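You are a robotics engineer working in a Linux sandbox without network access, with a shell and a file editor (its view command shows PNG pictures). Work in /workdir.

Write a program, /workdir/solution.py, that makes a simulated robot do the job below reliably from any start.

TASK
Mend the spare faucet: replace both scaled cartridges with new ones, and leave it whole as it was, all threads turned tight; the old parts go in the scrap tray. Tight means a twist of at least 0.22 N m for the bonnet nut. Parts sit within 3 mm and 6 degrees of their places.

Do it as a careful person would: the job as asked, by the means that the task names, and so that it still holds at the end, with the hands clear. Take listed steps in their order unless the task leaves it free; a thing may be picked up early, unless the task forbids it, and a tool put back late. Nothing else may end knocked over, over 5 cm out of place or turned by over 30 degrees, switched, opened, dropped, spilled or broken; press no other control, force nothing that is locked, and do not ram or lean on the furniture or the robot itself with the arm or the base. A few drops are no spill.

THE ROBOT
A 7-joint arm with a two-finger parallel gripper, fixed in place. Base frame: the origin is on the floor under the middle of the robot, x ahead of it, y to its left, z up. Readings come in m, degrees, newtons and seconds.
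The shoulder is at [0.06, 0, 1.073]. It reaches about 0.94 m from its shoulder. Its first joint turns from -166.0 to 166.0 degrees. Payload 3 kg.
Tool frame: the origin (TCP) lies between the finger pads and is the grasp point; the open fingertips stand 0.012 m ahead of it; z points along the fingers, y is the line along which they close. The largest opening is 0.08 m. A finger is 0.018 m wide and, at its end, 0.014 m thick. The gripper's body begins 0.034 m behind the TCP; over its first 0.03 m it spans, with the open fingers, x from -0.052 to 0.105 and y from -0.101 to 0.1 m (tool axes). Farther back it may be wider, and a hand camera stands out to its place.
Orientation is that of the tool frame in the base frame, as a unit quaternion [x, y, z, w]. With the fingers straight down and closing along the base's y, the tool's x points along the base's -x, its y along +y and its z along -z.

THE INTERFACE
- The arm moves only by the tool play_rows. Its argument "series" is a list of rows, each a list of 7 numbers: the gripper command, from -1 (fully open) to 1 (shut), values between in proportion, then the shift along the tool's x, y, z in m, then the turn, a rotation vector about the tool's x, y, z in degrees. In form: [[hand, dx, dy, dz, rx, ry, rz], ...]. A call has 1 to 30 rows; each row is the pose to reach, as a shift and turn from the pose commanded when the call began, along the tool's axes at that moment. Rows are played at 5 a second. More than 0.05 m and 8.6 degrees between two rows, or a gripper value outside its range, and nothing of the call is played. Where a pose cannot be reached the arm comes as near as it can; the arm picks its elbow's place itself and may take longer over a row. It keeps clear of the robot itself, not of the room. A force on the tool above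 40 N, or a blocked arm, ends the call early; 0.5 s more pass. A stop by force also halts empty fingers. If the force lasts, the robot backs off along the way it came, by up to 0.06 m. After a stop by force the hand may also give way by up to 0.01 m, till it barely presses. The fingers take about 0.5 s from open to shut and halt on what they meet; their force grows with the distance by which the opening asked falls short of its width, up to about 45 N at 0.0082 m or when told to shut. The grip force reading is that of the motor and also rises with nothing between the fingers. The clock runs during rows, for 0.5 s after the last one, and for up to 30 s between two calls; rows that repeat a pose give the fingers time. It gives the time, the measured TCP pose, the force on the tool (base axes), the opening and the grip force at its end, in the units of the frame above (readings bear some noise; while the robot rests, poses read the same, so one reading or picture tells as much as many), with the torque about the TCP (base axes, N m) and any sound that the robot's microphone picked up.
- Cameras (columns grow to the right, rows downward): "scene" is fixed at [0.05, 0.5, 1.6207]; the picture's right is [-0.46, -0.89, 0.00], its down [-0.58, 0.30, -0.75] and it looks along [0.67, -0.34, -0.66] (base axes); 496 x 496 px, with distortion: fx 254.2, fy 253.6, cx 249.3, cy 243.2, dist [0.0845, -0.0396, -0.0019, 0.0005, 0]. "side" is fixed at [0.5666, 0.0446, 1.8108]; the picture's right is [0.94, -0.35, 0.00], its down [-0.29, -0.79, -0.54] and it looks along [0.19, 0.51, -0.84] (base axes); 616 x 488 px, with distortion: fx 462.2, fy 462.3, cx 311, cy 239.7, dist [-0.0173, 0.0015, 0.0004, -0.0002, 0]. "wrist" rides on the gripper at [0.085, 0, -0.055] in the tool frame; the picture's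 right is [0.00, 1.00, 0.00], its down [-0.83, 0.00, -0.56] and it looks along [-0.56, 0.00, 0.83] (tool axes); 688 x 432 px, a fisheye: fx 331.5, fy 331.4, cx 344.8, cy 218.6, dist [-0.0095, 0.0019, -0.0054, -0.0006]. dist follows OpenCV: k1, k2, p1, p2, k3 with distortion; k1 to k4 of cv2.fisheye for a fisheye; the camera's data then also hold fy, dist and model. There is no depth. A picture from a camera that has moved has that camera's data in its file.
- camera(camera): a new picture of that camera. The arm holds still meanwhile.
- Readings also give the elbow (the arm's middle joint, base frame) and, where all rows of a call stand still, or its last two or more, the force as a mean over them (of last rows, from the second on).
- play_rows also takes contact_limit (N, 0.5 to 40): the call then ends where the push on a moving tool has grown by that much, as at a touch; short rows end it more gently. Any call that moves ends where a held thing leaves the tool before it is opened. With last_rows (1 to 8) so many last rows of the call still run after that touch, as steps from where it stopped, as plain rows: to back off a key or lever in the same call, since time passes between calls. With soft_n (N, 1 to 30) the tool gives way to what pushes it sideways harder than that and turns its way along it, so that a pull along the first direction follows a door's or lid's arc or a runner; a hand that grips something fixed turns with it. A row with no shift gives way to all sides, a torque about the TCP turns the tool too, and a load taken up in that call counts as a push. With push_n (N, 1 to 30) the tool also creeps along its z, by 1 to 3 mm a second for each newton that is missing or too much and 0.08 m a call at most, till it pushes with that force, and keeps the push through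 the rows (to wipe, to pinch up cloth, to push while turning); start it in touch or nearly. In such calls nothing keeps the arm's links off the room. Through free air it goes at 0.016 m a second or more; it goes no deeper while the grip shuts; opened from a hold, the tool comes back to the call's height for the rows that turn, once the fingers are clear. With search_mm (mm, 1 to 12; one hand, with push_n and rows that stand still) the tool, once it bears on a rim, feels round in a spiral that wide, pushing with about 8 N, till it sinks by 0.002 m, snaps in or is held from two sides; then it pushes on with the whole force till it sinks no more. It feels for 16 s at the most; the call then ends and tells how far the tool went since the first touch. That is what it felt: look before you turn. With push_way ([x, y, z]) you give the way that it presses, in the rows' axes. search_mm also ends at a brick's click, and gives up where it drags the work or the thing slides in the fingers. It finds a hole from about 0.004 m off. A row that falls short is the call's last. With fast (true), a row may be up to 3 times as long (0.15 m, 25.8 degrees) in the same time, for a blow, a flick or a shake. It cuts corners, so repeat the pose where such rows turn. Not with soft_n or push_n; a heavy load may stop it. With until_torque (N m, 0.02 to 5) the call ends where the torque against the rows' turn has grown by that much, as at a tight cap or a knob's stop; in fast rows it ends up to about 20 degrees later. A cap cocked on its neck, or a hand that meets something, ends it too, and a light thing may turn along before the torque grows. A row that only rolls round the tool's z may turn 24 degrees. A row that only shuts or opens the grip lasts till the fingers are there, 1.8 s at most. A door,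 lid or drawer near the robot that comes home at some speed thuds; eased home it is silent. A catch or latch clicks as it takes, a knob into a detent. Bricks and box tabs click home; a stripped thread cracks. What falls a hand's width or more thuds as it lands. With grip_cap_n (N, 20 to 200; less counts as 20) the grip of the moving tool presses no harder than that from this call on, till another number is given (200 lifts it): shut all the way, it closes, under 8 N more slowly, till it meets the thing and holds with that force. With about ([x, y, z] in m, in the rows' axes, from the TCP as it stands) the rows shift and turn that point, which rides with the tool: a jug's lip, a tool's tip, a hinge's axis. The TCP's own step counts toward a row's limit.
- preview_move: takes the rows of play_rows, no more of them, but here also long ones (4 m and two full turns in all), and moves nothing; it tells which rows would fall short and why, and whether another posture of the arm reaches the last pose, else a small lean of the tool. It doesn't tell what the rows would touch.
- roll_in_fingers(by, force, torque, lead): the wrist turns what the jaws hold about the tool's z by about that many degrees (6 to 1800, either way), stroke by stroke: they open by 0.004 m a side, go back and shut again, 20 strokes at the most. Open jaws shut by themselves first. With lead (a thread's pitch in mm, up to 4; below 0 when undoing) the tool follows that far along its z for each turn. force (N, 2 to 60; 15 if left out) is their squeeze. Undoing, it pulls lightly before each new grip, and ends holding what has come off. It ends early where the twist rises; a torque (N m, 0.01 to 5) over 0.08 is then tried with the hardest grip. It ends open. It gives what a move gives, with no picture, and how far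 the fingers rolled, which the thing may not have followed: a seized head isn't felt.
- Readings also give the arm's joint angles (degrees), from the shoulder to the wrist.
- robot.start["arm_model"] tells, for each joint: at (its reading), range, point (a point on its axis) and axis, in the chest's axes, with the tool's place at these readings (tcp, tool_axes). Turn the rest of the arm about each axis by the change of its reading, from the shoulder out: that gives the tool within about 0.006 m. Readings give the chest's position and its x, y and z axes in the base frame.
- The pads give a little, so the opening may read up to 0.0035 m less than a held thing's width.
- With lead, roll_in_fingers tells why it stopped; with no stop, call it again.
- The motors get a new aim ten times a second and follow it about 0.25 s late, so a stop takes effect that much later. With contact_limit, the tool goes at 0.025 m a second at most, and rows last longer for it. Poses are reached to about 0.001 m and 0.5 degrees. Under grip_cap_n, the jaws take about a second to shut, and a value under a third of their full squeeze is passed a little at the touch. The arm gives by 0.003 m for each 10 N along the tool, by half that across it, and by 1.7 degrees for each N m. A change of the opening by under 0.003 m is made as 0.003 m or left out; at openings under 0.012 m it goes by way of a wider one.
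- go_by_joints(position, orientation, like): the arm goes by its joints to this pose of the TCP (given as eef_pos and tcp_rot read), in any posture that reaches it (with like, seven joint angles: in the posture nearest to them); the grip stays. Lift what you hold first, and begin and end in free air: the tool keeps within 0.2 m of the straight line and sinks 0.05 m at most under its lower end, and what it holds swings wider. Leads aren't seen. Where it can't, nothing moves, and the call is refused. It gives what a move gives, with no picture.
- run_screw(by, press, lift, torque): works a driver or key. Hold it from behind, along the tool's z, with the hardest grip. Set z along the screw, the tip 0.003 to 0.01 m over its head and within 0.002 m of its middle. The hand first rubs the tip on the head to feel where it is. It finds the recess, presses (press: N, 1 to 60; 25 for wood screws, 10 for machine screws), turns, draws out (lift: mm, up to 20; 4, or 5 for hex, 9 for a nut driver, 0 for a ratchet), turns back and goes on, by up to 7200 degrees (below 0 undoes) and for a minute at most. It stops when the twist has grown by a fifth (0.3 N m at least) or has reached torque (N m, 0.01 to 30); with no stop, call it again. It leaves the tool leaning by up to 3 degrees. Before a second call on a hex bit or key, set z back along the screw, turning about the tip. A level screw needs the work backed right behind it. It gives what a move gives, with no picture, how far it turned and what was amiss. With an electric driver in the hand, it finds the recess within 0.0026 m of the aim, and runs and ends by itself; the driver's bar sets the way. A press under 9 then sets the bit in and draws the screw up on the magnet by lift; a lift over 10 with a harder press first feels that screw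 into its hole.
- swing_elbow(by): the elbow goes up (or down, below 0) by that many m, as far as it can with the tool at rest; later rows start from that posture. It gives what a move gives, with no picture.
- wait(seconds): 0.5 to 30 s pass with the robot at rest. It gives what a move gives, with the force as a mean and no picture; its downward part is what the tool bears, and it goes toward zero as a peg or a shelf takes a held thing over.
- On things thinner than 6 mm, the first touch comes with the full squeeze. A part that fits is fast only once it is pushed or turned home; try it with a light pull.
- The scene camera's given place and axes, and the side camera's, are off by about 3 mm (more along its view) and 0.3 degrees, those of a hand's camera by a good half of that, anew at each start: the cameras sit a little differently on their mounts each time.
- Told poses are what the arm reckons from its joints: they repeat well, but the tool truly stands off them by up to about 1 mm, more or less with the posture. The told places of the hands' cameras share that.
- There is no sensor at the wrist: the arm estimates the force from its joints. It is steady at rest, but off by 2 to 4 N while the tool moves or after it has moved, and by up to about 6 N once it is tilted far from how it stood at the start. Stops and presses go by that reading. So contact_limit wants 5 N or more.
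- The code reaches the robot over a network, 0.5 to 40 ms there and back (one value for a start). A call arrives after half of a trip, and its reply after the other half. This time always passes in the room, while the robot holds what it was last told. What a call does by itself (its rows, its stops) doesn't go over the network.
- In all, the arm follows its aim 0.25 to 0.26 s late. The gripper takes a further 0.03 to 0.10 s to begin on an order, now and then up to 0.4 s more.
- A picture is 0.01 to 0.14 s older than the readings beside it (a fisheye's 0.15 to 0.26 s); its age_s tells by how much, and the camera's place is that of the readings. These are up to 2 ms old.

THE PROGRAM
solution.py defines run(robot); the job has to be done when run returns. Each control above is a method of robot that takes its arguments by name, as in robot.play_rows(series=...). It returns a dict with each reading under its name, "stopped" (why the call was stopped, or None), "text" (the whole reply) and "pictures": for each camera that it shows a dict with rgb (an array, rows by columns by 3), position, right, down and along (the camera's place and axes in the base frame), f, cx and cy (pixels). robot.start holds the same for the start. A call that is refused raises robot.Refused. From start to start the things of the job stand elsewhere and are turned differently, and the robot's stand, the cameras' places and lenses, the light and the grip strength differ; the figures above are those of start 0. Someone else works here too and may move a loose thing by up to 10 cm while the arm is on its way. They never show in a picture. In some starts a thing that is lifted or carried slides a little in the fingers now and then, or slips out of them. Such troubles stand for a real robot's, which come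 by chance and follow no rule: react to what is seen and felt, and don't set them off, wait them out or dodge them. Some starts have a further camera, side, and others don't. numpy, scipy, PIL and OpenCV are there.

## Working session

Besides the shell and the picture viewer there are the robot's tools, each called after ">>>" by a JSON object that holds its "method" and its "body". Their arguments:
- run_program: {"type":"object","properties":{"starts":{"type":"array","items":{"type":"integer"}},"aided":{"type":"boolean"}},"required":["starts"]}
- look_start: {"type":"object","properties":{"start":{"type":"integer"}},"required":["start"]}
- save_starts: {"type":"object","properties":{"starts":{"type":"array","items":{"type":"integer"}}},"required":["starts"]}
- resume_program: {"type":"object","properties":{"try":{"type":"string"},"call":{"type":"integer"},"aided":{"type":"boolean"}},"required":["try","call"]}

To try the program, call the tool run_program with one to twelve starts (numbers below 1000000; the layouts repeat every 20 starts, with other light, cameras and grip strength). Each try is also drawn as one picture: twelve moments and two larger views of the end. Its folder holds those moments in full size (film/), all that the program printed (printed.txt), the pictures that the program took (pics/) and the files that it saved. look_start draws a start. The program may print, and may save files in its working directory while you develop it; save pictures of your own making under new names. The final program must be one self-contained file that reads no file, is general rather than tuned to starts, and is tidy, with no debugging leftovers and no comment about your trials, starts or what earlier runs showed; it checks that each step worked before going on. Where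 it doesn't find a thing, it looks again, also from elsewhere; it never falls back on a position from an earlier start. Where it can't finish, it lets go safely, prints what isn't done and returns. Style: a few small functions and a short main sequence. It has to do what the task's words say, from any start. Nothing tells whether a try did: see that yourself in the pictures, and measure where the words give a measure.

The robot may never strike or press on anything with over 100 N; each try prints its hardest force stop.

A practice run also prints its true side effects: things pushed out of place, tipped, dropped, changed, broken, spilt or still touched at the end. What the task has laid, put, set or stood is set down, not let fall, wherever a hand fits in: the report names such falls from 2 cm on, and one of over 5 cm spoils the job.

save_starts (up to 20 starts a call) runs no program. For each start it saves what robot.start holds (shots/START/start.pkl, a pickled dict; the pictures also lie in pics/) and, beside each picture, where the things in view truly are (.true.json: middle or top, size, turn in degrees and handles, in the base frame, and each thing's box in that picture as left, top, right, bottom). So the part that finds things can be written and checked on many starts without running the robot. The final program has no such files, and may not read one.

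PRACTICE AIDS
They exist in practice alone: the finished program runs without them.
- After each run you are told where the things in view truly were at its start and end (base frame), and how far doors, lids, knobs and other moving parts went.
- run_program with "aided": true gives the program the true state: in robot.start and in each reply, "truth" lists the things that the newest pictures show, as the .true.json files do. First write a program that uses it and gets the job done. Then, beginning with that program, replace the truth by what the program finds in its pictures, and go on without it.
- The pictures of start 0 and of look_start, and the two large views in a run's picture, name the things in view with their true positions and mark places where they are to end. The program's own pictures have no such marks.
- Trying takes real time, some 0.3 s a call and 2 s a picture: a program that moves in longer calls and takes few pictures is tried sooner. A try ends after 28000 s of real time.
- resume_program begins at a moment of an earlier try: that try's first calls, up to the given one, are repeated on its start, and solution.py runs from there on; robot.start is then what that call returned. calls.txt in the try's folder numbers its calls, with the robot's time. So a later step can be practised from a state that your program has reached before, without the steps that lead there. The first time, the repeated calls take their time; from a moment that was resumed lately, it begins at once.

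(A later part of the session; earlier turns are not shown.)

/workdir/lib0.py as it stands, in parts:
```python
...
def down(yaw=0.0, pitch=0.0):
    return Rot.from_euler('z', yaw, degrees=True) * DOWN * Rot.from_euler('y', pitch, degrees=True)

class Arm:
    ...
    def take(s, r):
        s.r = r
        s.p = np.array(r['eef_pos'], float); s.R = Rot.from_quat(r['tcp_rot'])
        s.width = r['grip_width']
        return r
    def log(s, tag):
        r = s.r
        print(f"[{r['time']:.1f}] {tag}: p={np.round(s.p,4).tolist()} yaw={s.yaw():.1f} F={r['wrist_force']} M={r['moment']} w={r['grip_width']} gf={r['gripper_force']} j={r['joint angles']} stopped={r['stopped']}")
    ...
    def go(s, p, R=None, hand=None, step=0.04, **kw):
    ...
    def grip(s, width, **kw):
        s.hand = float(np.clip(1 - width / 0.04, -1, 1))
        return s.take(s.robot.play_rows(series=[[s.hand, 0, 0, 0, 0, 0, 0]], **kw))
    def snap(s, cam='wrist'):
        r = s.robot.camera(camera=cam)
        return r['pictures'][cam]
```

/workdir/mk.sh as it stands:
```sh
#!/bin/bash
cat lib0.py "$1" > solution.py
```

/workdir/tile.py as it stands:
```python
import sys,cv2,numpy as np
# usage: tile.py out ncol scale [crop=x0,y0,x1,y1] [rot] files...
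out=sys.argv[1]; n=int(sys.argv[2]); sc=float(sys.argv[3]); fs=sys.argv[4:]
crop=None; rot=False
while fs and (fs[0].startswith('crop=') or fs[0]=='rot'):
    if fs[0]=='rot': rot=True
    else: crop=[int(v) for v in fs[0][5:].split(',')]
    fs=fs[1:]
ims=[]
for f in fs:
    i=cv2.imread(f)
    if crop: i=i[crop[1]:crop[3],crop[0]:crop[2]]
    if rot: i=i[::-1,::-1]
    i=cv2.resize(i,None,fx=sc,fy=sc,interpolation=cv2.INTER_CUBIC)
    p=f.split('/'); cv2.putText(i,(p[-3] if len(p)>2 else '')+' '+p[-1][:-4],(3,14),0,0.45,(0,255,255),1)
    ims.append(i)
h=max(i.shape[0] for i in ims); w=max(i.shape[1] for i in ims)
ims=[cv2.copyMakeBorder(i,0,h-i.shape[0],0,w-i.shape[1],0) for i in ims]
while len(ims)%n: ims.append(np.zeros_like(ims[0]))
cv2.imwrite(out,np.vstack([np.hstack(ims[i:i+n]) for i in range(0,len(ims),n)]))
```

View /workdir/v/a.png

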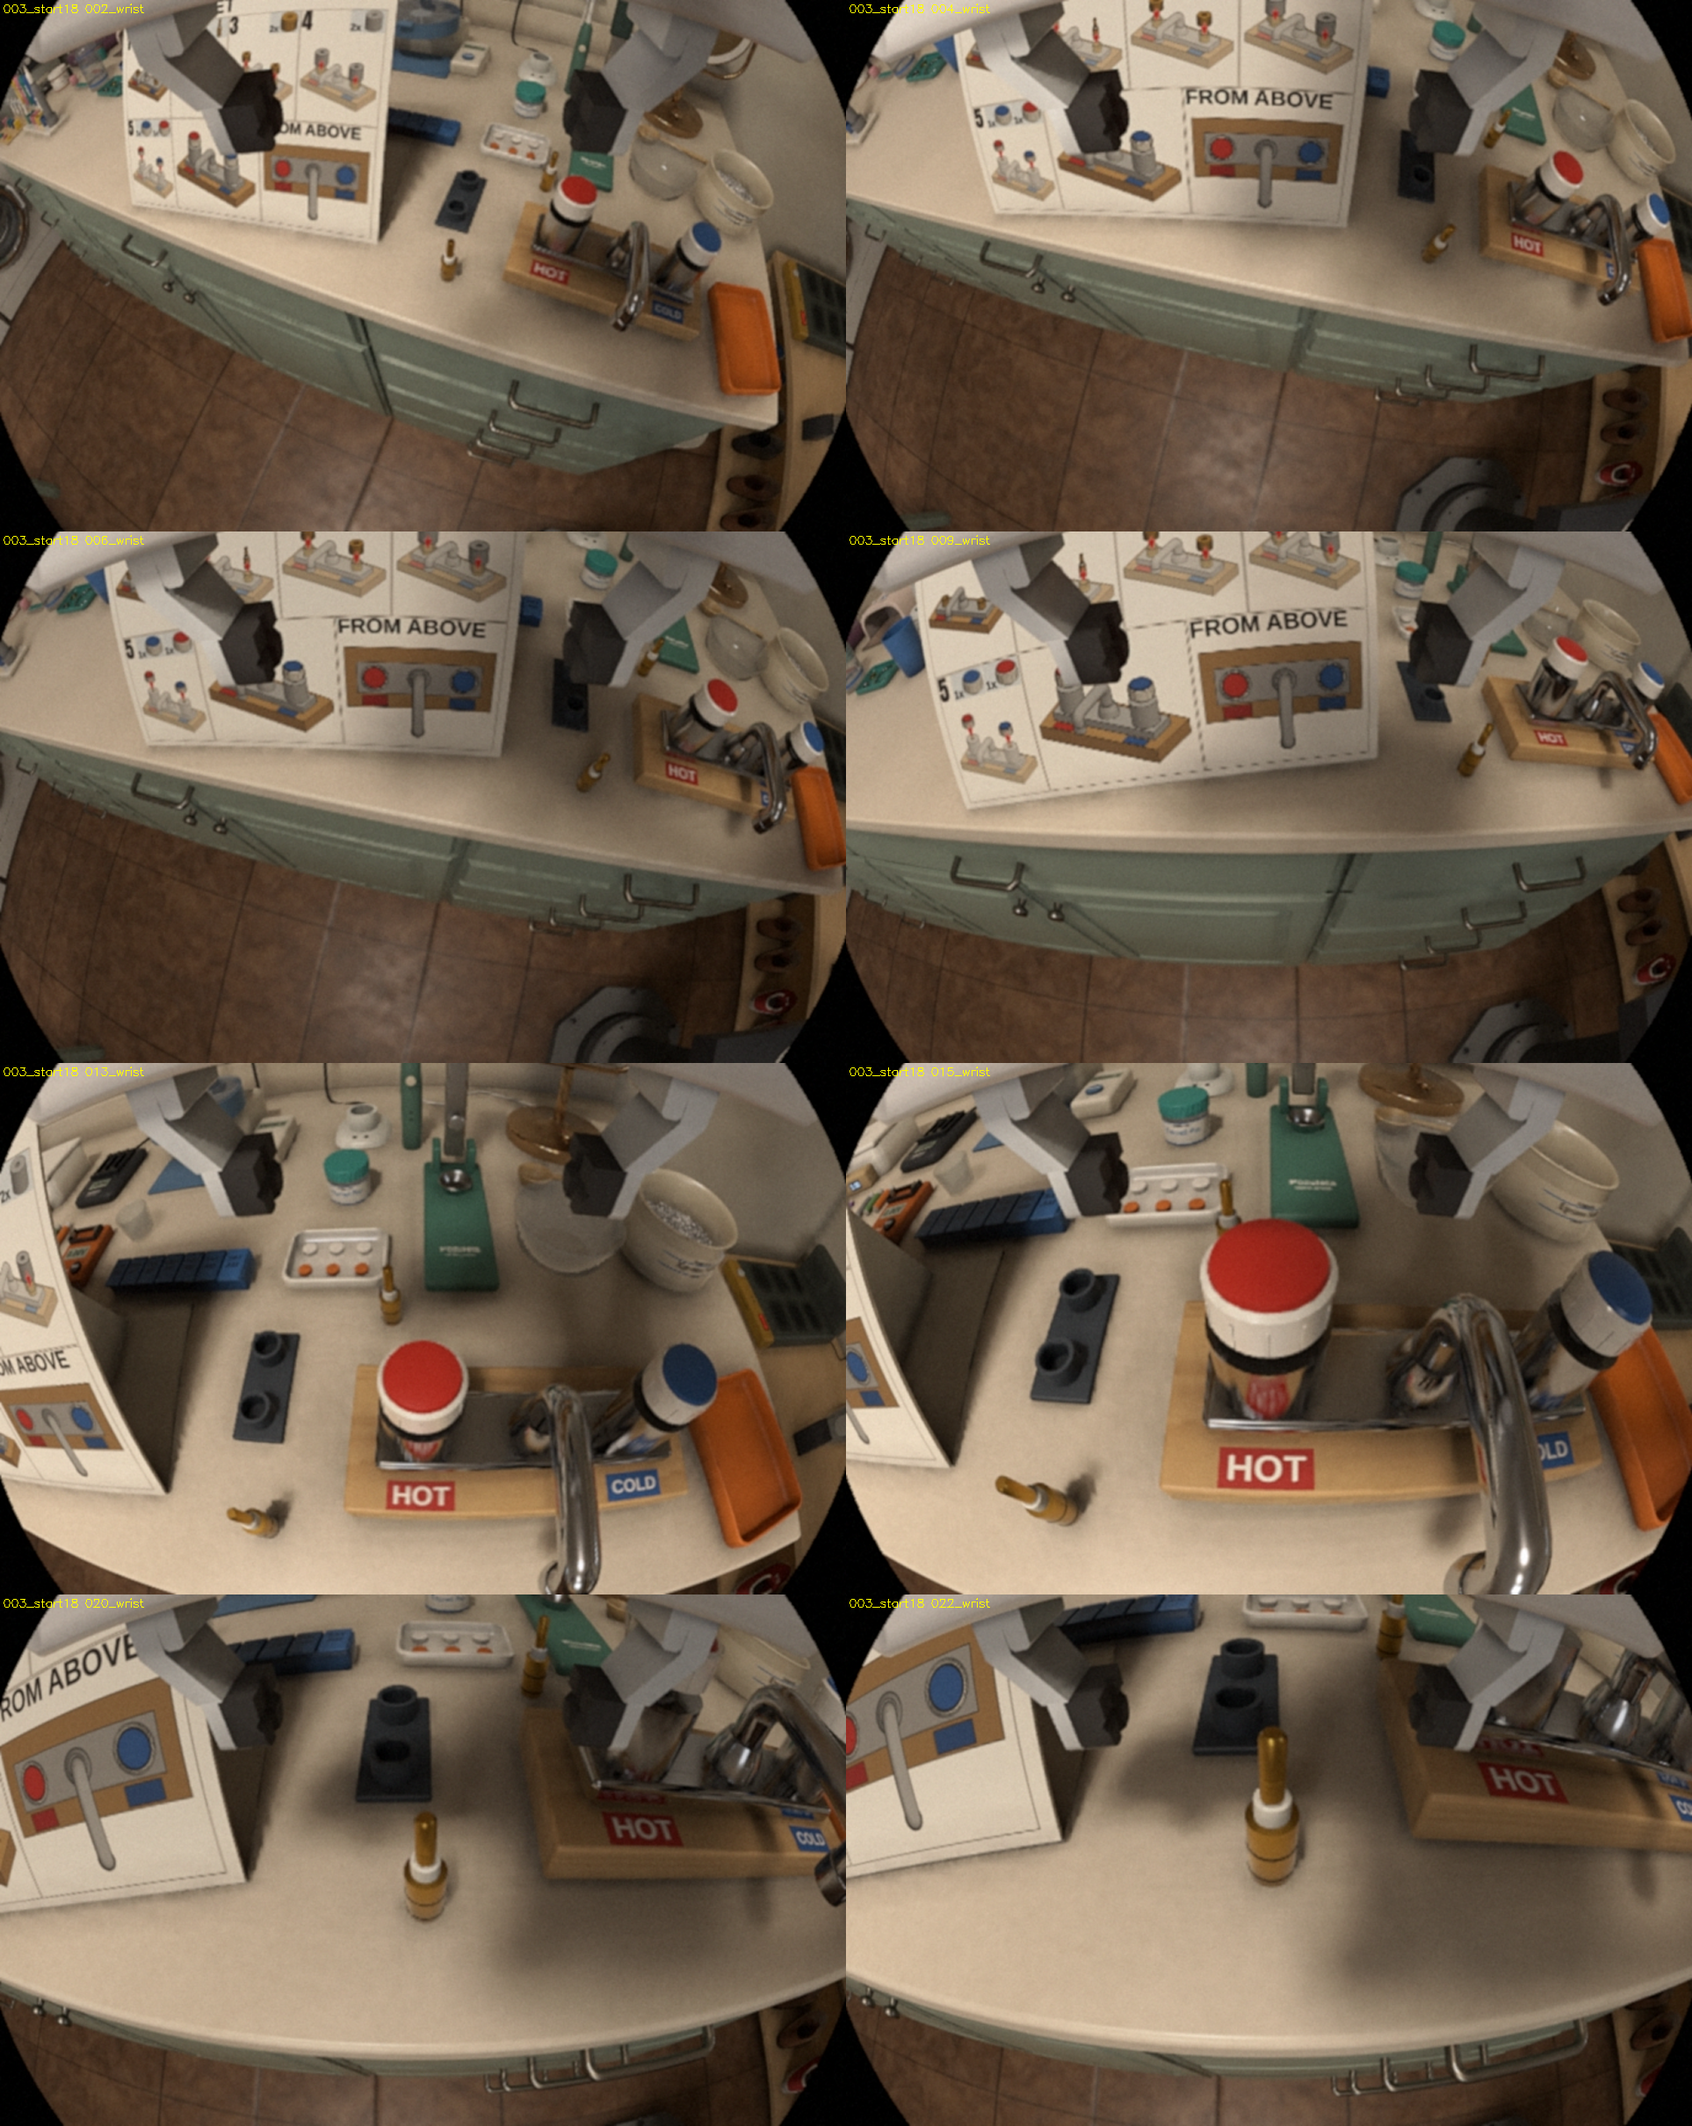

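```bash
cd /workdir; cat > e3.py <<'EOF'

def tr(r, *names):
    for t in r.get('truth', []):
        if any(n in t['name'] for n in names): print('   ', {k: v for k, v in t.items() if k != 'box'})

def run(robot):
    a = Arm(robot)
    print(robot.start['truth'])
    a.go([0.28, 0.6, 1.2], down(0,-20)); a.log('a');
    a.go([0.36, 0.76, 1.13], down(0,-35)); a.log('a'); a.snap()
    a.go([0.40, 0.74, 1.13], down(-10,-35)); a.log('a'); a.snap()
    a.go([0.30, 0.6, 1.15], down(0,-20)); a.log('a');
    a.go([0.45, 0.267, 1.10], down(0,0)); a.log('a'); 
    a.go([0.503, 0.267, 1.03], down(0,0)); a.log('a'); 
    a.go([0.503, 0.267, 0.972], down(0,0), contact_limit=10); a.log('a'); a.snap()
    a.grip(0.0); a.log('grip'); print(a.r['text'])
    for i in range(12):
        a.take(robot.play_rows(series=[[1,0,0,-0.002,0,0,0]])); a.log('up')
    print(a.r['text'])
    a.go([0.503, 0.267, 1.05]); a.log('up'); a.snap(); tr(robot.camera(camera='scene'), 'knob','sleeve','nut','cartridge')
    a.go([0.43, 0.215, 1.05]); a.snap(); a.snap('side')
EOF
./mk.sh e3.py
```

```text
(no output)
```

>>> {"method": "run_program", "body": {"starts": [18], "aided": true}}

```text
start 18: the program ran to its end; ended at 27 s after 29 calls; force stops 0; side effects: fc knob cold is still touched; picture: runs/004_start18/film.png
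truly, at the start (base frame, m): spare faucet middle [0.475, 0.342, 0.919], turned -91.0 degrees; brass cartridge middle [0.44, 0.527, 0.894], turned 126.0 degrees; trim sleeve middle [0.506, 0.417, 0.928], turned -91.0 degrees; brass cartridge middle [0.623, 0.443, 0.894], turned -165.0 degrees; trim sleeve middle [0.503, 0.267, 0.928], turned -91.0 degrees; hot knob middle [0.506, 0.417, 0.968], turned -91.0 degrees; cold knob middle [0.503, 0.267, 0.968], turned -91.0 degrees; scrap tray top [0.47, 0.13, 0.864], turned -80.0 degrees
truly, at the end (base frame, m): spare faucet middle [0.475, 0.342, 0.919], turned -91.0 degrees; brass cartridge middle [0.44, 0.527, 0.894], turned 126.0 degrees; trim sleeve middle [0.506, 0.417, 0.928], turned -91.0 degrees; brass cartridge middle [0.623, 0.443, 0.894], turned -165.0 degrees; trim sleeve middle [0.503, 0.267, 0.928], turned -91.0 degrees; hot knob middle [0.506, 0.417, 0.968], turned -91.0 degrees; cold knob middle [0.43, 0.215, 1.045], turned -91.0 degrees; scaled cartridge middle [0.503, 0.267, 0.94], turned -91.0 degrees; scrap tray top [0.47, 0.13, 0.864], turned -80.0 degrees; scrap tray middle [0.47, 0.13, 0.872], turned -80.0 degrees; glass blending bowl middle [0.712, 0.272, 0.885], turned -90.0 degrees; salt crock middle [0.718, 0.135, 0.898], turned -90.0 degrees; top right bench drawer middle [0.566, 0.346, 0.714], slid to 0.0 (shut 0.0, open 0.359); cartridge holder middle [0.555, 0.545, 0.871], turned -90.0 degrees; vitamin tablet middle [0.676, 0.474, 0.867], turned -90.0 degrees; tablet press middle [0.75, 0.38, 0.886], turned -90.0 degrees
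truly, parts that move: sunday morning lid turns from 0 (shut) to 110 (open) degrees: -0 at the start, -0 to -0 on the way, -0 at the end; monday morning lid turns from 0 (shut) to 110 (open) degrees: -0 at the start, -0 to -0 on the way, -0 at the end; tuesday morning lid turns from 0 (shut) to 110 (open) degrees: -0 at the start, -0 to -0 on the way, -0 at the end; wednesday morning lid turns from 0 (shut) to 110 (open) degrees: -0 at the start, -0 to -0 on the way, -0 at the end; thursday morning lid turns from 0 (shut) to 110 (open) degrees: -0 at the start, -0 to -0 on the way, -0 at the end; top right bench drawer slides from 0 (shut) to 359 (open) mm: 0 at the start, 0 to 0 on the way, 0 at the end
4 j=[48.4, 0.7, -17.3, 130.8, -0.4, 48.5, 31.2] stopped=None
[22.7] up: p=[0.5025, 0.2665, 0.9905] yaw=0.2 F=[0.7, -1.3, -0.8] M=[0.11, -0.09, -0.09] w=0.0439 gf=39.0 j=[48.4, 0.6, -17.2, 130.7, -0.4, 48.8, 31.2] stopped=None
[23.4] up: p=[0.5025, 0.2668, 0.9924] yaw=0.2 F=[0.3, -0.8, -0.6] M=[0.09, -0.03, -0.1] w=0.0439 gf=38.9 j=[48.4, 0.4, -17.2, 130.6, -0.5, 49.1, 31.3] stopped=None
[24.1] up: p=[0.5027, 0.2665, 0.9941] yaw=0.2 F=[0.0, -0.7, -1.0] M=[-0.02, 0.06, -0.05] w=0.0439 gf=39.2 j=[48.4, 0.2, -17.2, 130.4, -0.6, 49.3, 31.3] stopped=None
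[24.8] up: p=[0.5028, 0.2665, 0.9962] yaw=0.2 F=[-0.1, -0.6, -1.3] M=[0.02, 0.08, -0.09] w=0.0439 gf=38.7 j=[48.3, 0.0, -17.2, 130.3, -0.6, 49.6, 31.4] stopped=None
time: 24.8
eef_pos: [0.5028, 0.2665, 0.9962]
tcp_rot: [-0.002, 1.0, -0.003, 0.003]
wrist_force: [-0.1, -0.6, -1.3]
moment: [0.02, 0.08, -0.09]
grip_width: 0.0439
gripper_force: 38.7
joint angles: [48.3, 0.0, -17.2, 130.3, -0.6, 49.6, 31.4]
elbow: [0.1312, 0.043, 1.389]
joints allow a turn about the tool's z of: [80.0, -240.0]
chest position: [-0.0001, 0.0001, 1.073]
chest axes: [[1.0, 0.0, 0.0], [0.0, 1.0, 0.0], [0.0, 0.0, 1.0]]
[25.8] up: p=[0.5027, 0.2674, 1.0503] yaw=0.2 F=[0.2, -0.8, -1.6] M=[0.11, -0.05, -0.05] w=0.0439 gf=39.4 j=[47.9, -4.0, -16.4, 126.3, -2.0, 57.6, 32.4] stopped=None
    {'name': 'brass cartridge', 'centre': [0.44, 0.527, 0.894], 'size': [0.018, 0.018, 0.068], 'yaw': 126.0, 'tilt': 0, 'foot_top_z': [0.86, 0.928]}
    {'name': 'trim sleeve', 'centre': [0.506, 0.417, 0.928], 'size': [0.048, 0.048, 0.044], 'yaw': -91.0, 'tilt': 0, 'foot_top_z': [0.906, 0.95]}
    {'name': 'brass cartridge', 'centre': [0.623, 0.443, 0.894], 'size': [0.018, 0.018, 0.068], 'yaw': -165.0, 'tilt': 0, 'foot_top_z': [0.86, 0.928]}
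    {'name': 'trim sleeve', 'centre': [0.503, 0.267, 0.928], 'size': [0.048, 0.048, 0.044], 'yaw': -91.0, 'tilt': 0, 'foot_top_z': [0.906, 0.95]}
    {'name': 'hot knob', 'centre': [0.506, 0.417, 0.968], 'size': [0.044, 0.044, 0.034], 'yaw': -91.0, 'tilt': 0, 'foot_top_z': [0.951, 0.985]}
    {'name': 'cold knob', 'centre': [0.502, 0.267, 1.046], 'size': [0.044, 0.044, 0.034], 'yaw': -91.0, 'tilt': 0, 'foot_top_z': [1.029, 1.063]}
    {'name': 'scaled cartridge', 'centre': [0.503, 0.267, 0.94], 'size': [0.018, 0.018, 0.068], 'yaw': -91.0, 'tilt': 0, 'foot_top_z': [0.906, 0.974]}
    {'name': 'cartridge holder', 'centre': [0.555, 0.545, 0.871], 'size': [0.044, 0.1, 0.022], 'yaw': -90.0, 'tilt': 0, 'foot_top_z': [0.86, 0.882]}
```

```bash
cd /workdir; cut -c1-150 runs/004_start18/printed.txt | head -50; ls runs/004_start18/pics/*.png; python3 tile.py v/a.png 2 1.4 rot $(ls runs/004_start18/pics/*_wrist.png | tail -n +2)
```

```text
[{'name': 'spare faucet', 'centre': [0.475, 0.342, 0.919], 'size': [0.25, 0.169, 0.118], 'yaw': -91.0, 'tilt': 0, 'foot_top_z': [0.86, 0.978]}, {'name
[1.8] a: p=[0.2798, 0.5999, 1.2003] yaw=-0.3 F=[0.5, -1.2, 0.7] M=[0.29, -0.05, 0.08] w=0.0799 gf=0.1 j=[62.2, 11.1, 15.0, 88.0, -23.1, 77.9, 81.3] st
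[3.8] a: p=[0.3559, 0.7528, 1.1329] yaw=0.3 F=[-2.0, -0.4, 2.9] M=[0.1, -0.1, 0.09] w=0.0799 gf=0.1 j=[76.1, 56.1, 0.5, 29.7, -33.5, 85.4, 76.4] stopp
[4.6] a: p=[0.3589, 0.7511, 1.1335] yaw=-0.4 F=[-0.2, -1.2, 2.3] M=[0.17, -0.02, -0.01] w=0.0799 gf=0.0 j=[76.2, 57.3, -0.4, 27.5, -32.7, 86.4, 76.0] 
[7.2] a: p=[0.2992, 0.6, 1.1497] yaw=-0.2 F=[0.9, 0.2, 1.0] M=[-0.03, -0.02, 0.07] w=0.0799 gf=0.1 j=[67.4, 11.9, 6.7, 94.1, -22.2, 70.1, 80.8] stoppe
[10.5] a: p=[0.4509, 0.2678, 1.0983] yaw=0.2 F=[0.6, -0.4, -0.1] M=[0.08, 0.03, 0.02] w=0.0799 gf=0.0 j=[51.0, -14.6, -15.6, 130.1, -4.0, 63.6, 37.4] 
[11.6] a: p=[0.5032, 0.2663, 1.0291] yaw=-0.2 F=[-0.4, -0.4, 0.4] M=[0.08, -0.06, -0.03] w=0.0799 gf=0.0 j=[49.1, -2.5, -18.0, 127.8, -0.7, 54.8, 31.7
[14.4] a: p=[0.5031, 0.2669, 0.9723] yaw=0.2 F=[1.2, -1.0, 0.5] M=[0.15, 0.1, 0.14] w=0.0799 gf=0.0 j=[48.5, 2.4, -17.4, 131.5, 0.3, 46.2, 30.7] stopp
[16.1] grip: p=[0.5031, 0.2668, 0.9724] yaw=0.2 F=[1.1, -1.0, 0.4] M=[0.2, 0.08, 0.14] w=0.0439 gf=39.1 j=[48.5, 2.4, -17.4, 131.6, 0.3, 46.2, 30.6] s
time: 16.1
eef_pos: [0.5031, 0.2668, 0.9724]
tcp_rot: [-0.002, 1.0, -0.003, 0.003]
wrist_force: [1.1, -1.0, 0.4]
mean force: [1.2, -1.06, 0.44]
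moment: [0.2, 0.08, 0.14]
grip_width: 0.0439
gripper_force: 39.1
joint angles: [48.5, 2.4, -17.4, 131.6, 0.3, 46.2, 30.6]
elbow: [0.139, 0.0521, 1.3849]
joints allow a turn about the tool's z of: [80.0, -240.0]
chest position: [-0.0001, 0.0001, 1.073]
chest axes: [[1.0, 0.0, 0.0], [0.0, 1.0, 0.0], [0.0, 0.0, 1.0]]
[16.8] up: p=[0.5031, 0.2668, 0.9724] yaw=0.2 F=[1.9, -0.4, -4.7] M=[0.2, 0.09, 0.16] w=0.0439 gf=38.7 j=[48.5, 2.3, -17.4, 131.6, 0.3, 46.2, 30.6] st
[17.6] up: p=[0.5033, 0.2667, 0.9762] yaw=0.2 F=[0.3, 0.3, -0.4] M=[0.03, 0.02, 0.08] w=0.0439 gf=38.9 j=[48.5, 2.0, -17.4, 131.3, 0.1, 46.8, 30.8] st
[18.3] up: p=[0.503, 0.2664, 0.978] yaw=0.2 F=[-0.3, 0.1, -0.6] M=[0.04, -0.03, 0.01] w=0.0439 gf=38.9 j=[48.5, 1.8, -17.4, 131.2, 0.0, 47.1, 30.9] st
[19.0] up: p=[0.5031, 0.2664, 0.9799] yaw=0.2 F=[0.0, -0.3, -0.3] M=[-0.07, -0.03, -0.02] w=0.0439 gf=39.4 j=[48.5, 1.6, -17.4, 131.1, 0.0, 47.3, 30.9
[19.7] up: p=[0.5032, 0.2666, 0.9821] yaw=0.2 F=[-0.4, -0.5, -0.2] M=[0.03, -0.06, -0.1] w=0.0439 gf=38.5 j=[48.4, 1.4, -17.3, 131.0, -0.1, 47.6, 31.0
[20.5] up: p=[0.5034, 0.2664, 0.9843] yaw=0.2 F=[0.1, -0.3, 0.0] M=[-0.01, 0.04, -0.09] w=0.0439 gf=39.2 j=[48.4, 1.2, -17.3, 130.9, -0.2, 47.9, 31.0]
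[21.2] up: p=[0.5032, 0.2665, 0.9861] yaw=0.2 F=[0.1, -0.5, 0.1] M=[0.09, -0.03, -0.08] w=0.0439 gf=39.3 j=[48.4, 1.0, -17.3, 130.8, -0.3, 48.2, 31.1]
[21.9] up: p=[0.5027, 0.2667, 0.9885] yaw=0.2 F=[0.8, -1.3, -0.4] M=[0.14, -0.08, -0.03] w=0.0439 gf=38.4 j=[48.4, 0.7, -17.3, 130.8, -0.4, 48.5, 31.2
[22.7] up: p=[0.5025, 0.2665, 0.9905] yaw=0.2 F=[0.7, -1.3, -0.8] M=[0.11, -0.09, -0.09] w=0.0439 gf=39.0 j=[48.4, 0.6, -17.2, 130.7, -0.4, 48.8, 31.2
[23.4] up: p=[0.5025, 0.2668, 0.9924] yaw=0.2 F=[0.3, -0.8, -0.6] M=[0.09, -0.03, -0.1] w=0.0439 gf=38.9 j=[48.4, 0.4, -17.2, 130.6, -0.5, 49.1, 31.3]
[24.1] up: p=[0.5027, 0.2665, 0.9941] yaw=0.2 F=[0.0, -0.7, -1.0] M=[-0.02, 0.06, -0.05] w=0.0439 gf=39.2 j=[48.4, 0.2, -17.2, 130.4, -0.6, 49.3, 31.3
[24.8] up: p=[0.5028, 0.2665, 0.9962] yaw=0.2 F=[-0.1, -0.6, -1.3] M=[0.02, 0.08, -0.09] w=0.0439 gf=38.7 j=[48.3, 0.0, -17.2, 130.3, -0.6, 49.6, 31.4
time: 24.8
eef_pos: [0.5028, 0.2665, 0.9962]
tcp_rot: [-0.002, 1.0, -0.003, 0.003]
wrist_force: [-0.1, -0.6, -1.3]
moment: [0.02, 0.08, -0.09]
grip_width: 0.0439
gripper_force: 38.7
joint angles: [48.3, 0.0, -17.2, 130.3, -0.6, 49.6, 31.4]
elbow: [0.1312, 0.043, 1.389]
joints allow a turn about the tool's z of: [80.0, -240.0]
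chest position: [-0.0001, 0.0001, 1.073]
chest axes: [[1.0, 0.0, 0.0], [0.0, 1.0, 0.0], [0.0, 0.0, 1.0]]
[25.8] up: p=[0.5027, 0.2674, 1.0503] yaw=0.2 F=[0.2, -0.8, -1.6] M=[0.11, -0.05, -0.05] w=0.0439 gf=39.4 j=[47.9, -4.0, -16.4, 126.3, -2.0, 57.6, 32.
    {'name': 'brass cartridge', 'centre': [0.44, 0.527, 0.894], 'size': [0.018, 0.018, 0.068], 'yaw': 126.0, 'tilt': 0, 'foot_top_z': [0.86, 0.928]}
    {'name': 'trim sleeve', 'centre': [0.506, 0.417, 0.928], 'size': [0.048, 0.048, 0.044], 'yaw': -91.0, 'tilt': 0, 'foot_top_z': [0.906, 0.95]}
    {'name': 'brass cartridge', 'centre': [0.623, 0.443, 0.894], 'size': [0.018, 0.018, 0.068], 'yaw': -165.0, 'tilt': 0, 'foot_top_z': [0.86, 0.928]}
runs/004_start18/pics/000_scene.png
runs/004_start18/pics/000_side.png
runs/004_start18/pics/000_wrist.png
runs/004_start18/pics/003_wrist.png
runs/004_start18/pics/005_wrist.png
runs/004_start18/pics/012_wrist.png
runs/004_start18/pics/029_wrist.png
runs/004_start18/pics/030_scene.png
runs/004_start18/pics/032_wrist.png
runs/004_start18/pics/033_side.png
```

View /workdir/v/a.png

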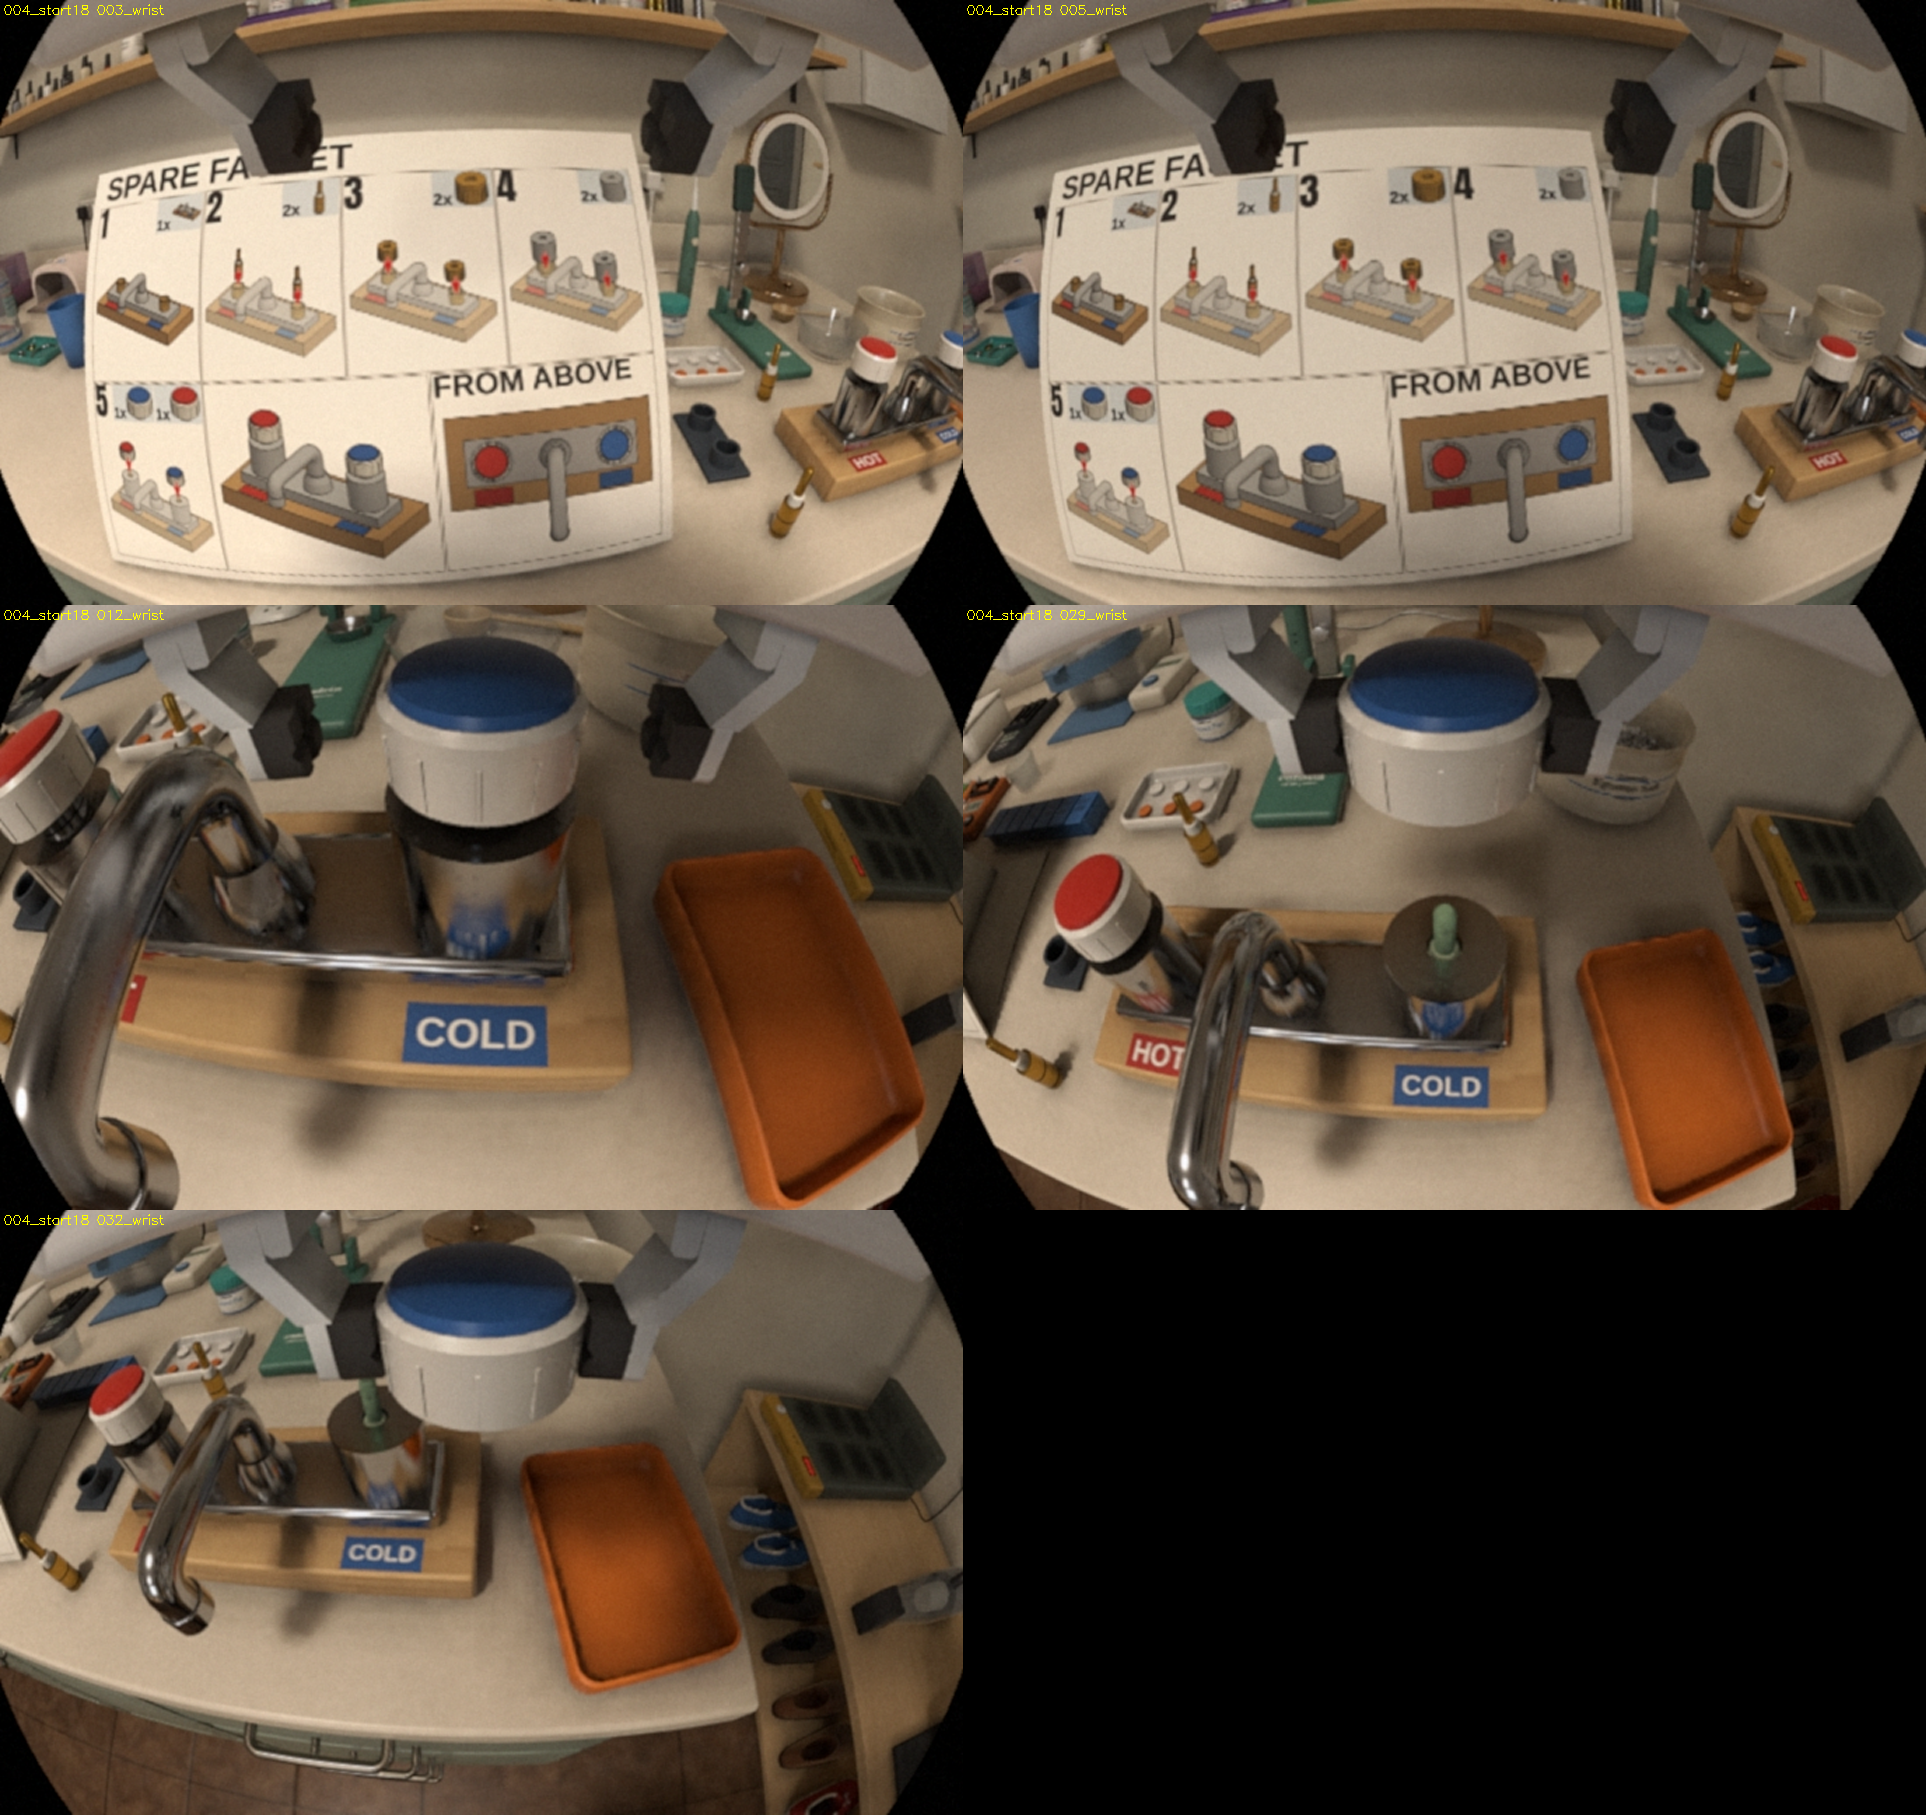

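```bash
cd /workdir; cat > lib0.py <<'EOF'
import numpy as np, cv2
from scipy.spatial.transform import Rotation as Rot

DOWN = Rot.from_quat([0, 1, 0, 0])
def down(yaw=0.0, pitch=0.0):
    return Rot.from_euler('z', yaw, degrees=True) * DOWN * Rot.from_euler('y', pitch, degrees=True)

def tr(r, *names):
    for t in r.get('truth', []):
        if any(n in t['name'] for n in names): print('   ', t['name'], t.get('centre'), t.get('size'), t.get('yaw'), t.get('tilt'), t.get('foot_top_z'))

class Arm:
    def __init__(s, robot):
        s.robot = robot; s.take(robot.start); s.sync(); s.hand = -1.0 if s.r['gripper_force'] < 5 else 1.0
    def take(s, r):
        s.r = r
        s.p = np.array(r['eef_pos'], float); s.R = Rot.from_quat(r['tcp_rot'])
        s.width = r['grip_width']
        return r
    def sync(s):
        s.cp, s.cR = s.p.copy(), s.R
    def extra(s):
        skip = ('time','eef_pos','tcp_rot','wrist_force','moment','grip_width','gripper_force','joint','elbow','chest','mean force')
        return ' | '.join(l for l in s.r['text'].split('\n') if not l.startswith(skip))
    def log(s, tag):
        r = s.r
        e = (s.cR.inv()*s.R).as_rotvec(degrees=True)
        print(f"[{r['time']:.1f}] {tag}: p={np.round(s.p,4).tolist()} e={np.round((s.p-s.cp)*1000,1).tolist()} {np.round(e,1).tolist()} yaw={s.yaw():.1f} F={r['wrist_force']} M={r['moment']} w={r['grip_width']} gf={r['gripper_force']} {s.extra()}")
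    def yaw(s):
        return (s.R * DOWN.inv()).as_euler('zyx', degrees=True)[0]
    def rows(s, rows, **kw):
        rows = [[float(x) for x in r] for r in rows]
        s.take(s.robot.play_rows(series=rows, **kw))
        l = rows[-1]; s.hand = l[0]
        s.cp = s.cp + s.cR.apply(l[1:4]); s.cR = s.cR * Rot.from_rotvec(l[4:], degrees=True)
        if s.r['stopped'] or 'push_n' in kw or 'soft_n' in kw or 'short' in s.r['text']: s.sync()
        return s.r
    def go(s, p, R=None, hand=None, step=0.04, hold=0, **kw):
        R = s.cR if R is None else R
        if hand is not None: s.hand = hand
        while True:
            d = s.cR.inv().apply(np.array(p) - s.cp); rv = (s.cR.inv() * R).as_rotvec(degrees=True)
            n = int(max(1, np.ceil(np.linalg.norm(d) / step), np.ceil(np.linalg.norm(rv) / 8)))
            rows = [[s.hand, *(d * i / n), *(rv * i / n)] for i in range(1, min(n, 30) + 1)]
            rows = (rows + [rows[-1]] * hold)[:30]
            s.rows(rows, **kw)
            if n <= 30 or s.r['stopped']: return s.r
    def dz(s, d, **kw):
        return s.go(s.cp + [0, 0, d], **kw)
    def grip(s, width, **kw):
        return s.rows([[float(np.clip(1 - width / 0.04, -1, 1)), 0, 0, 0, 0, 0, 0]], **kw)
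    def snap(s, cam='wrist', show=False):
        r = s.robot.camera(camera=cam)
        if show: tr(r, 'knob', 'sleeve', 'nut', 'cartridge', 'faucet')
        return r['pictures'][cam]
EOF
cat > e4.py <<'EOF'

def run(robot):
    a = Arm(robot)
    a.go([0.60, 0.24, 1.05], down(0)); a.log('a')
    a.go([0.60, 0.24, 0.895], down(0)); a.log('a')
    a.go([0.60, 0.24, 0.875], contact_limit=6); a.log('touch')
    a.grip(0.06); a.log('open'); a.snap(show=True)
    a.go([0.60, 0.24, 1.02]); a.snap()
    a.go([0.503, 0.267, 1.02], down(0)); a.snap()
    a.go([0.503, 0.267, 1.02], down(90)); a.snap()
    a.go([0.503, 0.267, 0.943], hand=-0.7, contact_limit=8); a.log('at sleeve'); a.snap()
    a.grip(0); a.log('grip')
    for i in range(6):
        a.dz(0.002); a.log('up')
    a.dz(0.07, contact_limit=15); a.log('up'); a.snap(show=True)
    a.go([0.60, 0.33, 1.03]); a.log('a')
    a.go([0.60, 0.33, 0.91]); a.log('a')
    a.go([0.60, 0.33, 0.885], contact_limit=6); a.log('touch')
    a.grip(0.065); a.log('open'); a.snap(show=True)
    a.go([0.60, 0.33, 1.02]); a.snap()
    a.go([0.503, 0.267, 1.02]); a.snap(show=True)
    a.go([0.503, 0.267, 0.97]); a.snap(show=True)
EOF
./mk.sh e4.py; tail -3 runs/004_start18/calls.txt
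```

```text
27 27.0 s play_rows
28 27.0 s camera
29 27.0 s camera
```

>>> {"method": "resume_program", "body": {"try": "004_start18", "call": 29, "aided": true}}

```text
start 18: the program ran to its end; ended at 60 s after 33 calls; force stops 1, the hardest at 219 N; side effects: none; picture: runs/005_start18/film.png
truly, at the start (base frame, m): spare faucet middle [0.475, 0.342, 0.919], turned -91.0 degrees; brass cartridge middle [0.44, 0.527, 0.894], turned 126.0 degrees; trim sleeve middle [0.506, 0.417, 0.928], turned -91.0 degrees; brass cartridge middle [0.623, 0.443, 0.894], turned -165.0 degrees; trim sleeve middle [0.503, 0.267, 0.928], turned -91.0 degrees; hot knob middle [0.506, 0.417, 0.968], turned -91.0 degrees; cold knob middle [0.503, 0.267, 0.968], turned -91.0 degrees; scrap tray top [0.47, 0.13, 0.864], turned -80.0 degrees
truly, at the end (base frame, m): spare faucet middle [0.475, 0.342, 0.919], turned -91.0 degrees; brass cartridge middle [0.44, 0.527, 0.894], turned 126.0 degrees; trim sleeve middle [0.506, 0.417, 0.928], turned -91.0 degrees; brass cartridge middle [0.623, 0.443, 0.894], turned -165.0 degrees; trim sleeve middle [0.589, 0.076, 0.884], turned -180.0 degrees; hot knob middle [0.506, 0.417, 0.968], turned -91.0 degrees; bonnet nut middle [0.503, 0.267, 0.931], turned -91.0 degrees; cold knob middle [0.598, 0.24, 0.877], turned -91.0 degrees; scaled cartridge middle [0.503, 0.267, 0.94], turned -91.0 degrees; scrap tray top [0.47, 0.13, 0.864], turned -81.0 degrees; scrap tray middle [0.47, 0.13, 0.872], turned -81.0 degrees; glass blending bowl middle [0.712, 0.272, 0.885], turned -90.0 degrees; salt crock middle [0.718, 0.135, 0.898], turned -90.0 degrees; top right bench drawer middle [0.566, 0.346, 0.714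], slid to 0.0 (shut 0.0, open 0.359); vitamin tablet middle [0.676, 0.474, 0.867], turned -90.0 degrees; tablet press middle [0.75, 0.38, 0.886], turned -90.0 degrees
truly, parts that move: sunday morning lid turns from 0 (shut) to 110 (open) degrees: -0 at the start, -0 to -0 on the way, -0 at the end; monday morning lid turns from 0 (shut) to 110 (open) degrees: -0 at the start, -0 to -0 on the way, -0 at the end; tuesday morning lid turns from 0 (shut) to 110 (open) degrees: -0 at the start, -0 to -0 on the way, -0 at the end; wednesday morning lid turns from 0 (shut) to 110 (open) degrees: -0 at the start, -0 to -0 on the way, -0 at the end; thursday morning lid turns from 0 (shut) to 110 (open) degrees: -0 at the start, -0 to -0 on the way, -0 at the end; top right bench drawer slides from 0 (shut) to 359 (open) mm: 0 at the start, 0 to 0 on the way, 0 at the end; tablet press lever turns from 0 (shut) to 95 (open) degrees: 95 at the start, 95 to 95 on the way, 95 at the end
the commanded pose now lies on the row's line, as far along as the tool got
[56.6] open: p=[0.595, 0.3269, 0.9355] e=[-0.5, 0.3, 0.7] [0.2, 0.1, 0.0] yaw=90.0 F=[2.5, -2.5, 1.2] M=[0.25, 0.24, 0.05] w=0.0647 gf=0.1 stops so far: 1, the hardest at 219 N
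    spare faucet [0.475, 0.342, 0.919] [0.25, 0.169, 0.118] -91.0 0 [0.86, 0.978]
    brass cartridge [0.44, 0.527, 0.894] [0.018, 0.018, 0.068] 126.0 0 [0.86, 0.928]
    trim sleeve [0.506, 0.417, 0.928] [0.048, 0.048, 0.044] -91.0 0 [0.906, 0.95]
    brass cartridge [0.623, 0.443, 0.894] [0.018, 0.018, 0.068] -165.0 0 [0.86, 0.928]
    trim sleeve [0.589, 0.076, 0.884] [0.048, 0.048, 0.044] -180.0 90 [0.853, 0.915]
    hot knob [0.506, 0.417, 0.968] [0.044, 0.044, 0.034] -91.0 0 [0.951, 0.985]
    bonnet nut [0.503, 0.267, 0.931] [0.036, 0.036, 0.027] -91.0 0 [0.918, 0.945]
    cold knob [0.598, 0.24, 0.877] [0.044, 0.044, 0.034] -91.0 0 [0.86, 0.894]
    scaled cartridge [0.503, 0.267, 0.94] [0.018, 0.018, 0.068] -91.0 0 [0.906, 0.974]
    spare faucet [0.475, 0.342, 0.919] [0.25, 0.169, 0.118] -91.0 0 [0.86, 0.978]
    brass cartridge [0.44, 0.527, 0.894] [0.018, 0.018, 0.068] 126.0 0 [0.86, 0.928]
    trim sleeve [0.506, 0.417, 0.928] [0.048, 0.048, 0.044] -91.0 0 [0.906, 0.95]
    brass cartridge [0.623, 0.443, 0.894] [0.018, 0.018, 0.068] -165.0 0 [0.86, 0.928]
    trim sleeve [0.589, 0.076, 0.884] [0.048, 0.048, 0.044] -180.0 90 [0.853, 0.915]
    hot knob [0.506, 0.417, 0.968] [0.044, 0.044, 0.034] -91.0 0 [0.951, 0.985]
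    bonnet nut [0.503, 0.267, 0.931] [0.036, 0.036, 0.027] -91.0 0 [0.918, 0.945]
    cold knob [0.598, 0.24, 0.877] [0.044, 0.044, 0.034] -91.0 0 [0.86, 0.894]
    scaled cartridge [0.503, 0.267, 0.94] [0.018, 0.018, 0.068] -91.0 0 [0.906, 0.974]
    spare faucet [0.475, 0.342, 0.919] [0.25, 0.169, 0.118] -91.0 0 [0.86, 0.978]
    brass cartridge [0.44, 0.527, 0.894] [0.018, 0.018, 0.068] 126.0 0 [0.86, 0.928]
    trim sleeve [0.506, 0.417, 0.928] [0.048, 0.048, 0.044] -91.0 0 [0.906, 0.95]
    brass cartridge [0.623, 0.443, 0.894] [0.018, 0.018, 0.068] -165.0 0 [0.86, 0.928]
    trim sleeve [0.589, 0.076, 0.884] [0.048, 0.048, 0.044] -180.0 90 [0.853, 0.915]
    hot knob [0.506, 0.417, 0.968] [0.044, 0.044, 0.034] -91.0 0 [0.951, 0.985]
    bonnet nut [0.503, 0.267, 0.931] [0.036, 0.036, 0.027] -91.0 0 [0.918, 0.945]
    cold knob [0.598, 0.24, 0.877] [0.044, 0.044, 0.034] -91.0 0 [0.86, 0.894]
    scaled cartridge [0.503, 0.267, 0.94] [0.018, 0.018, 0.068] -91.0 0 [0.906, 0.974]
```

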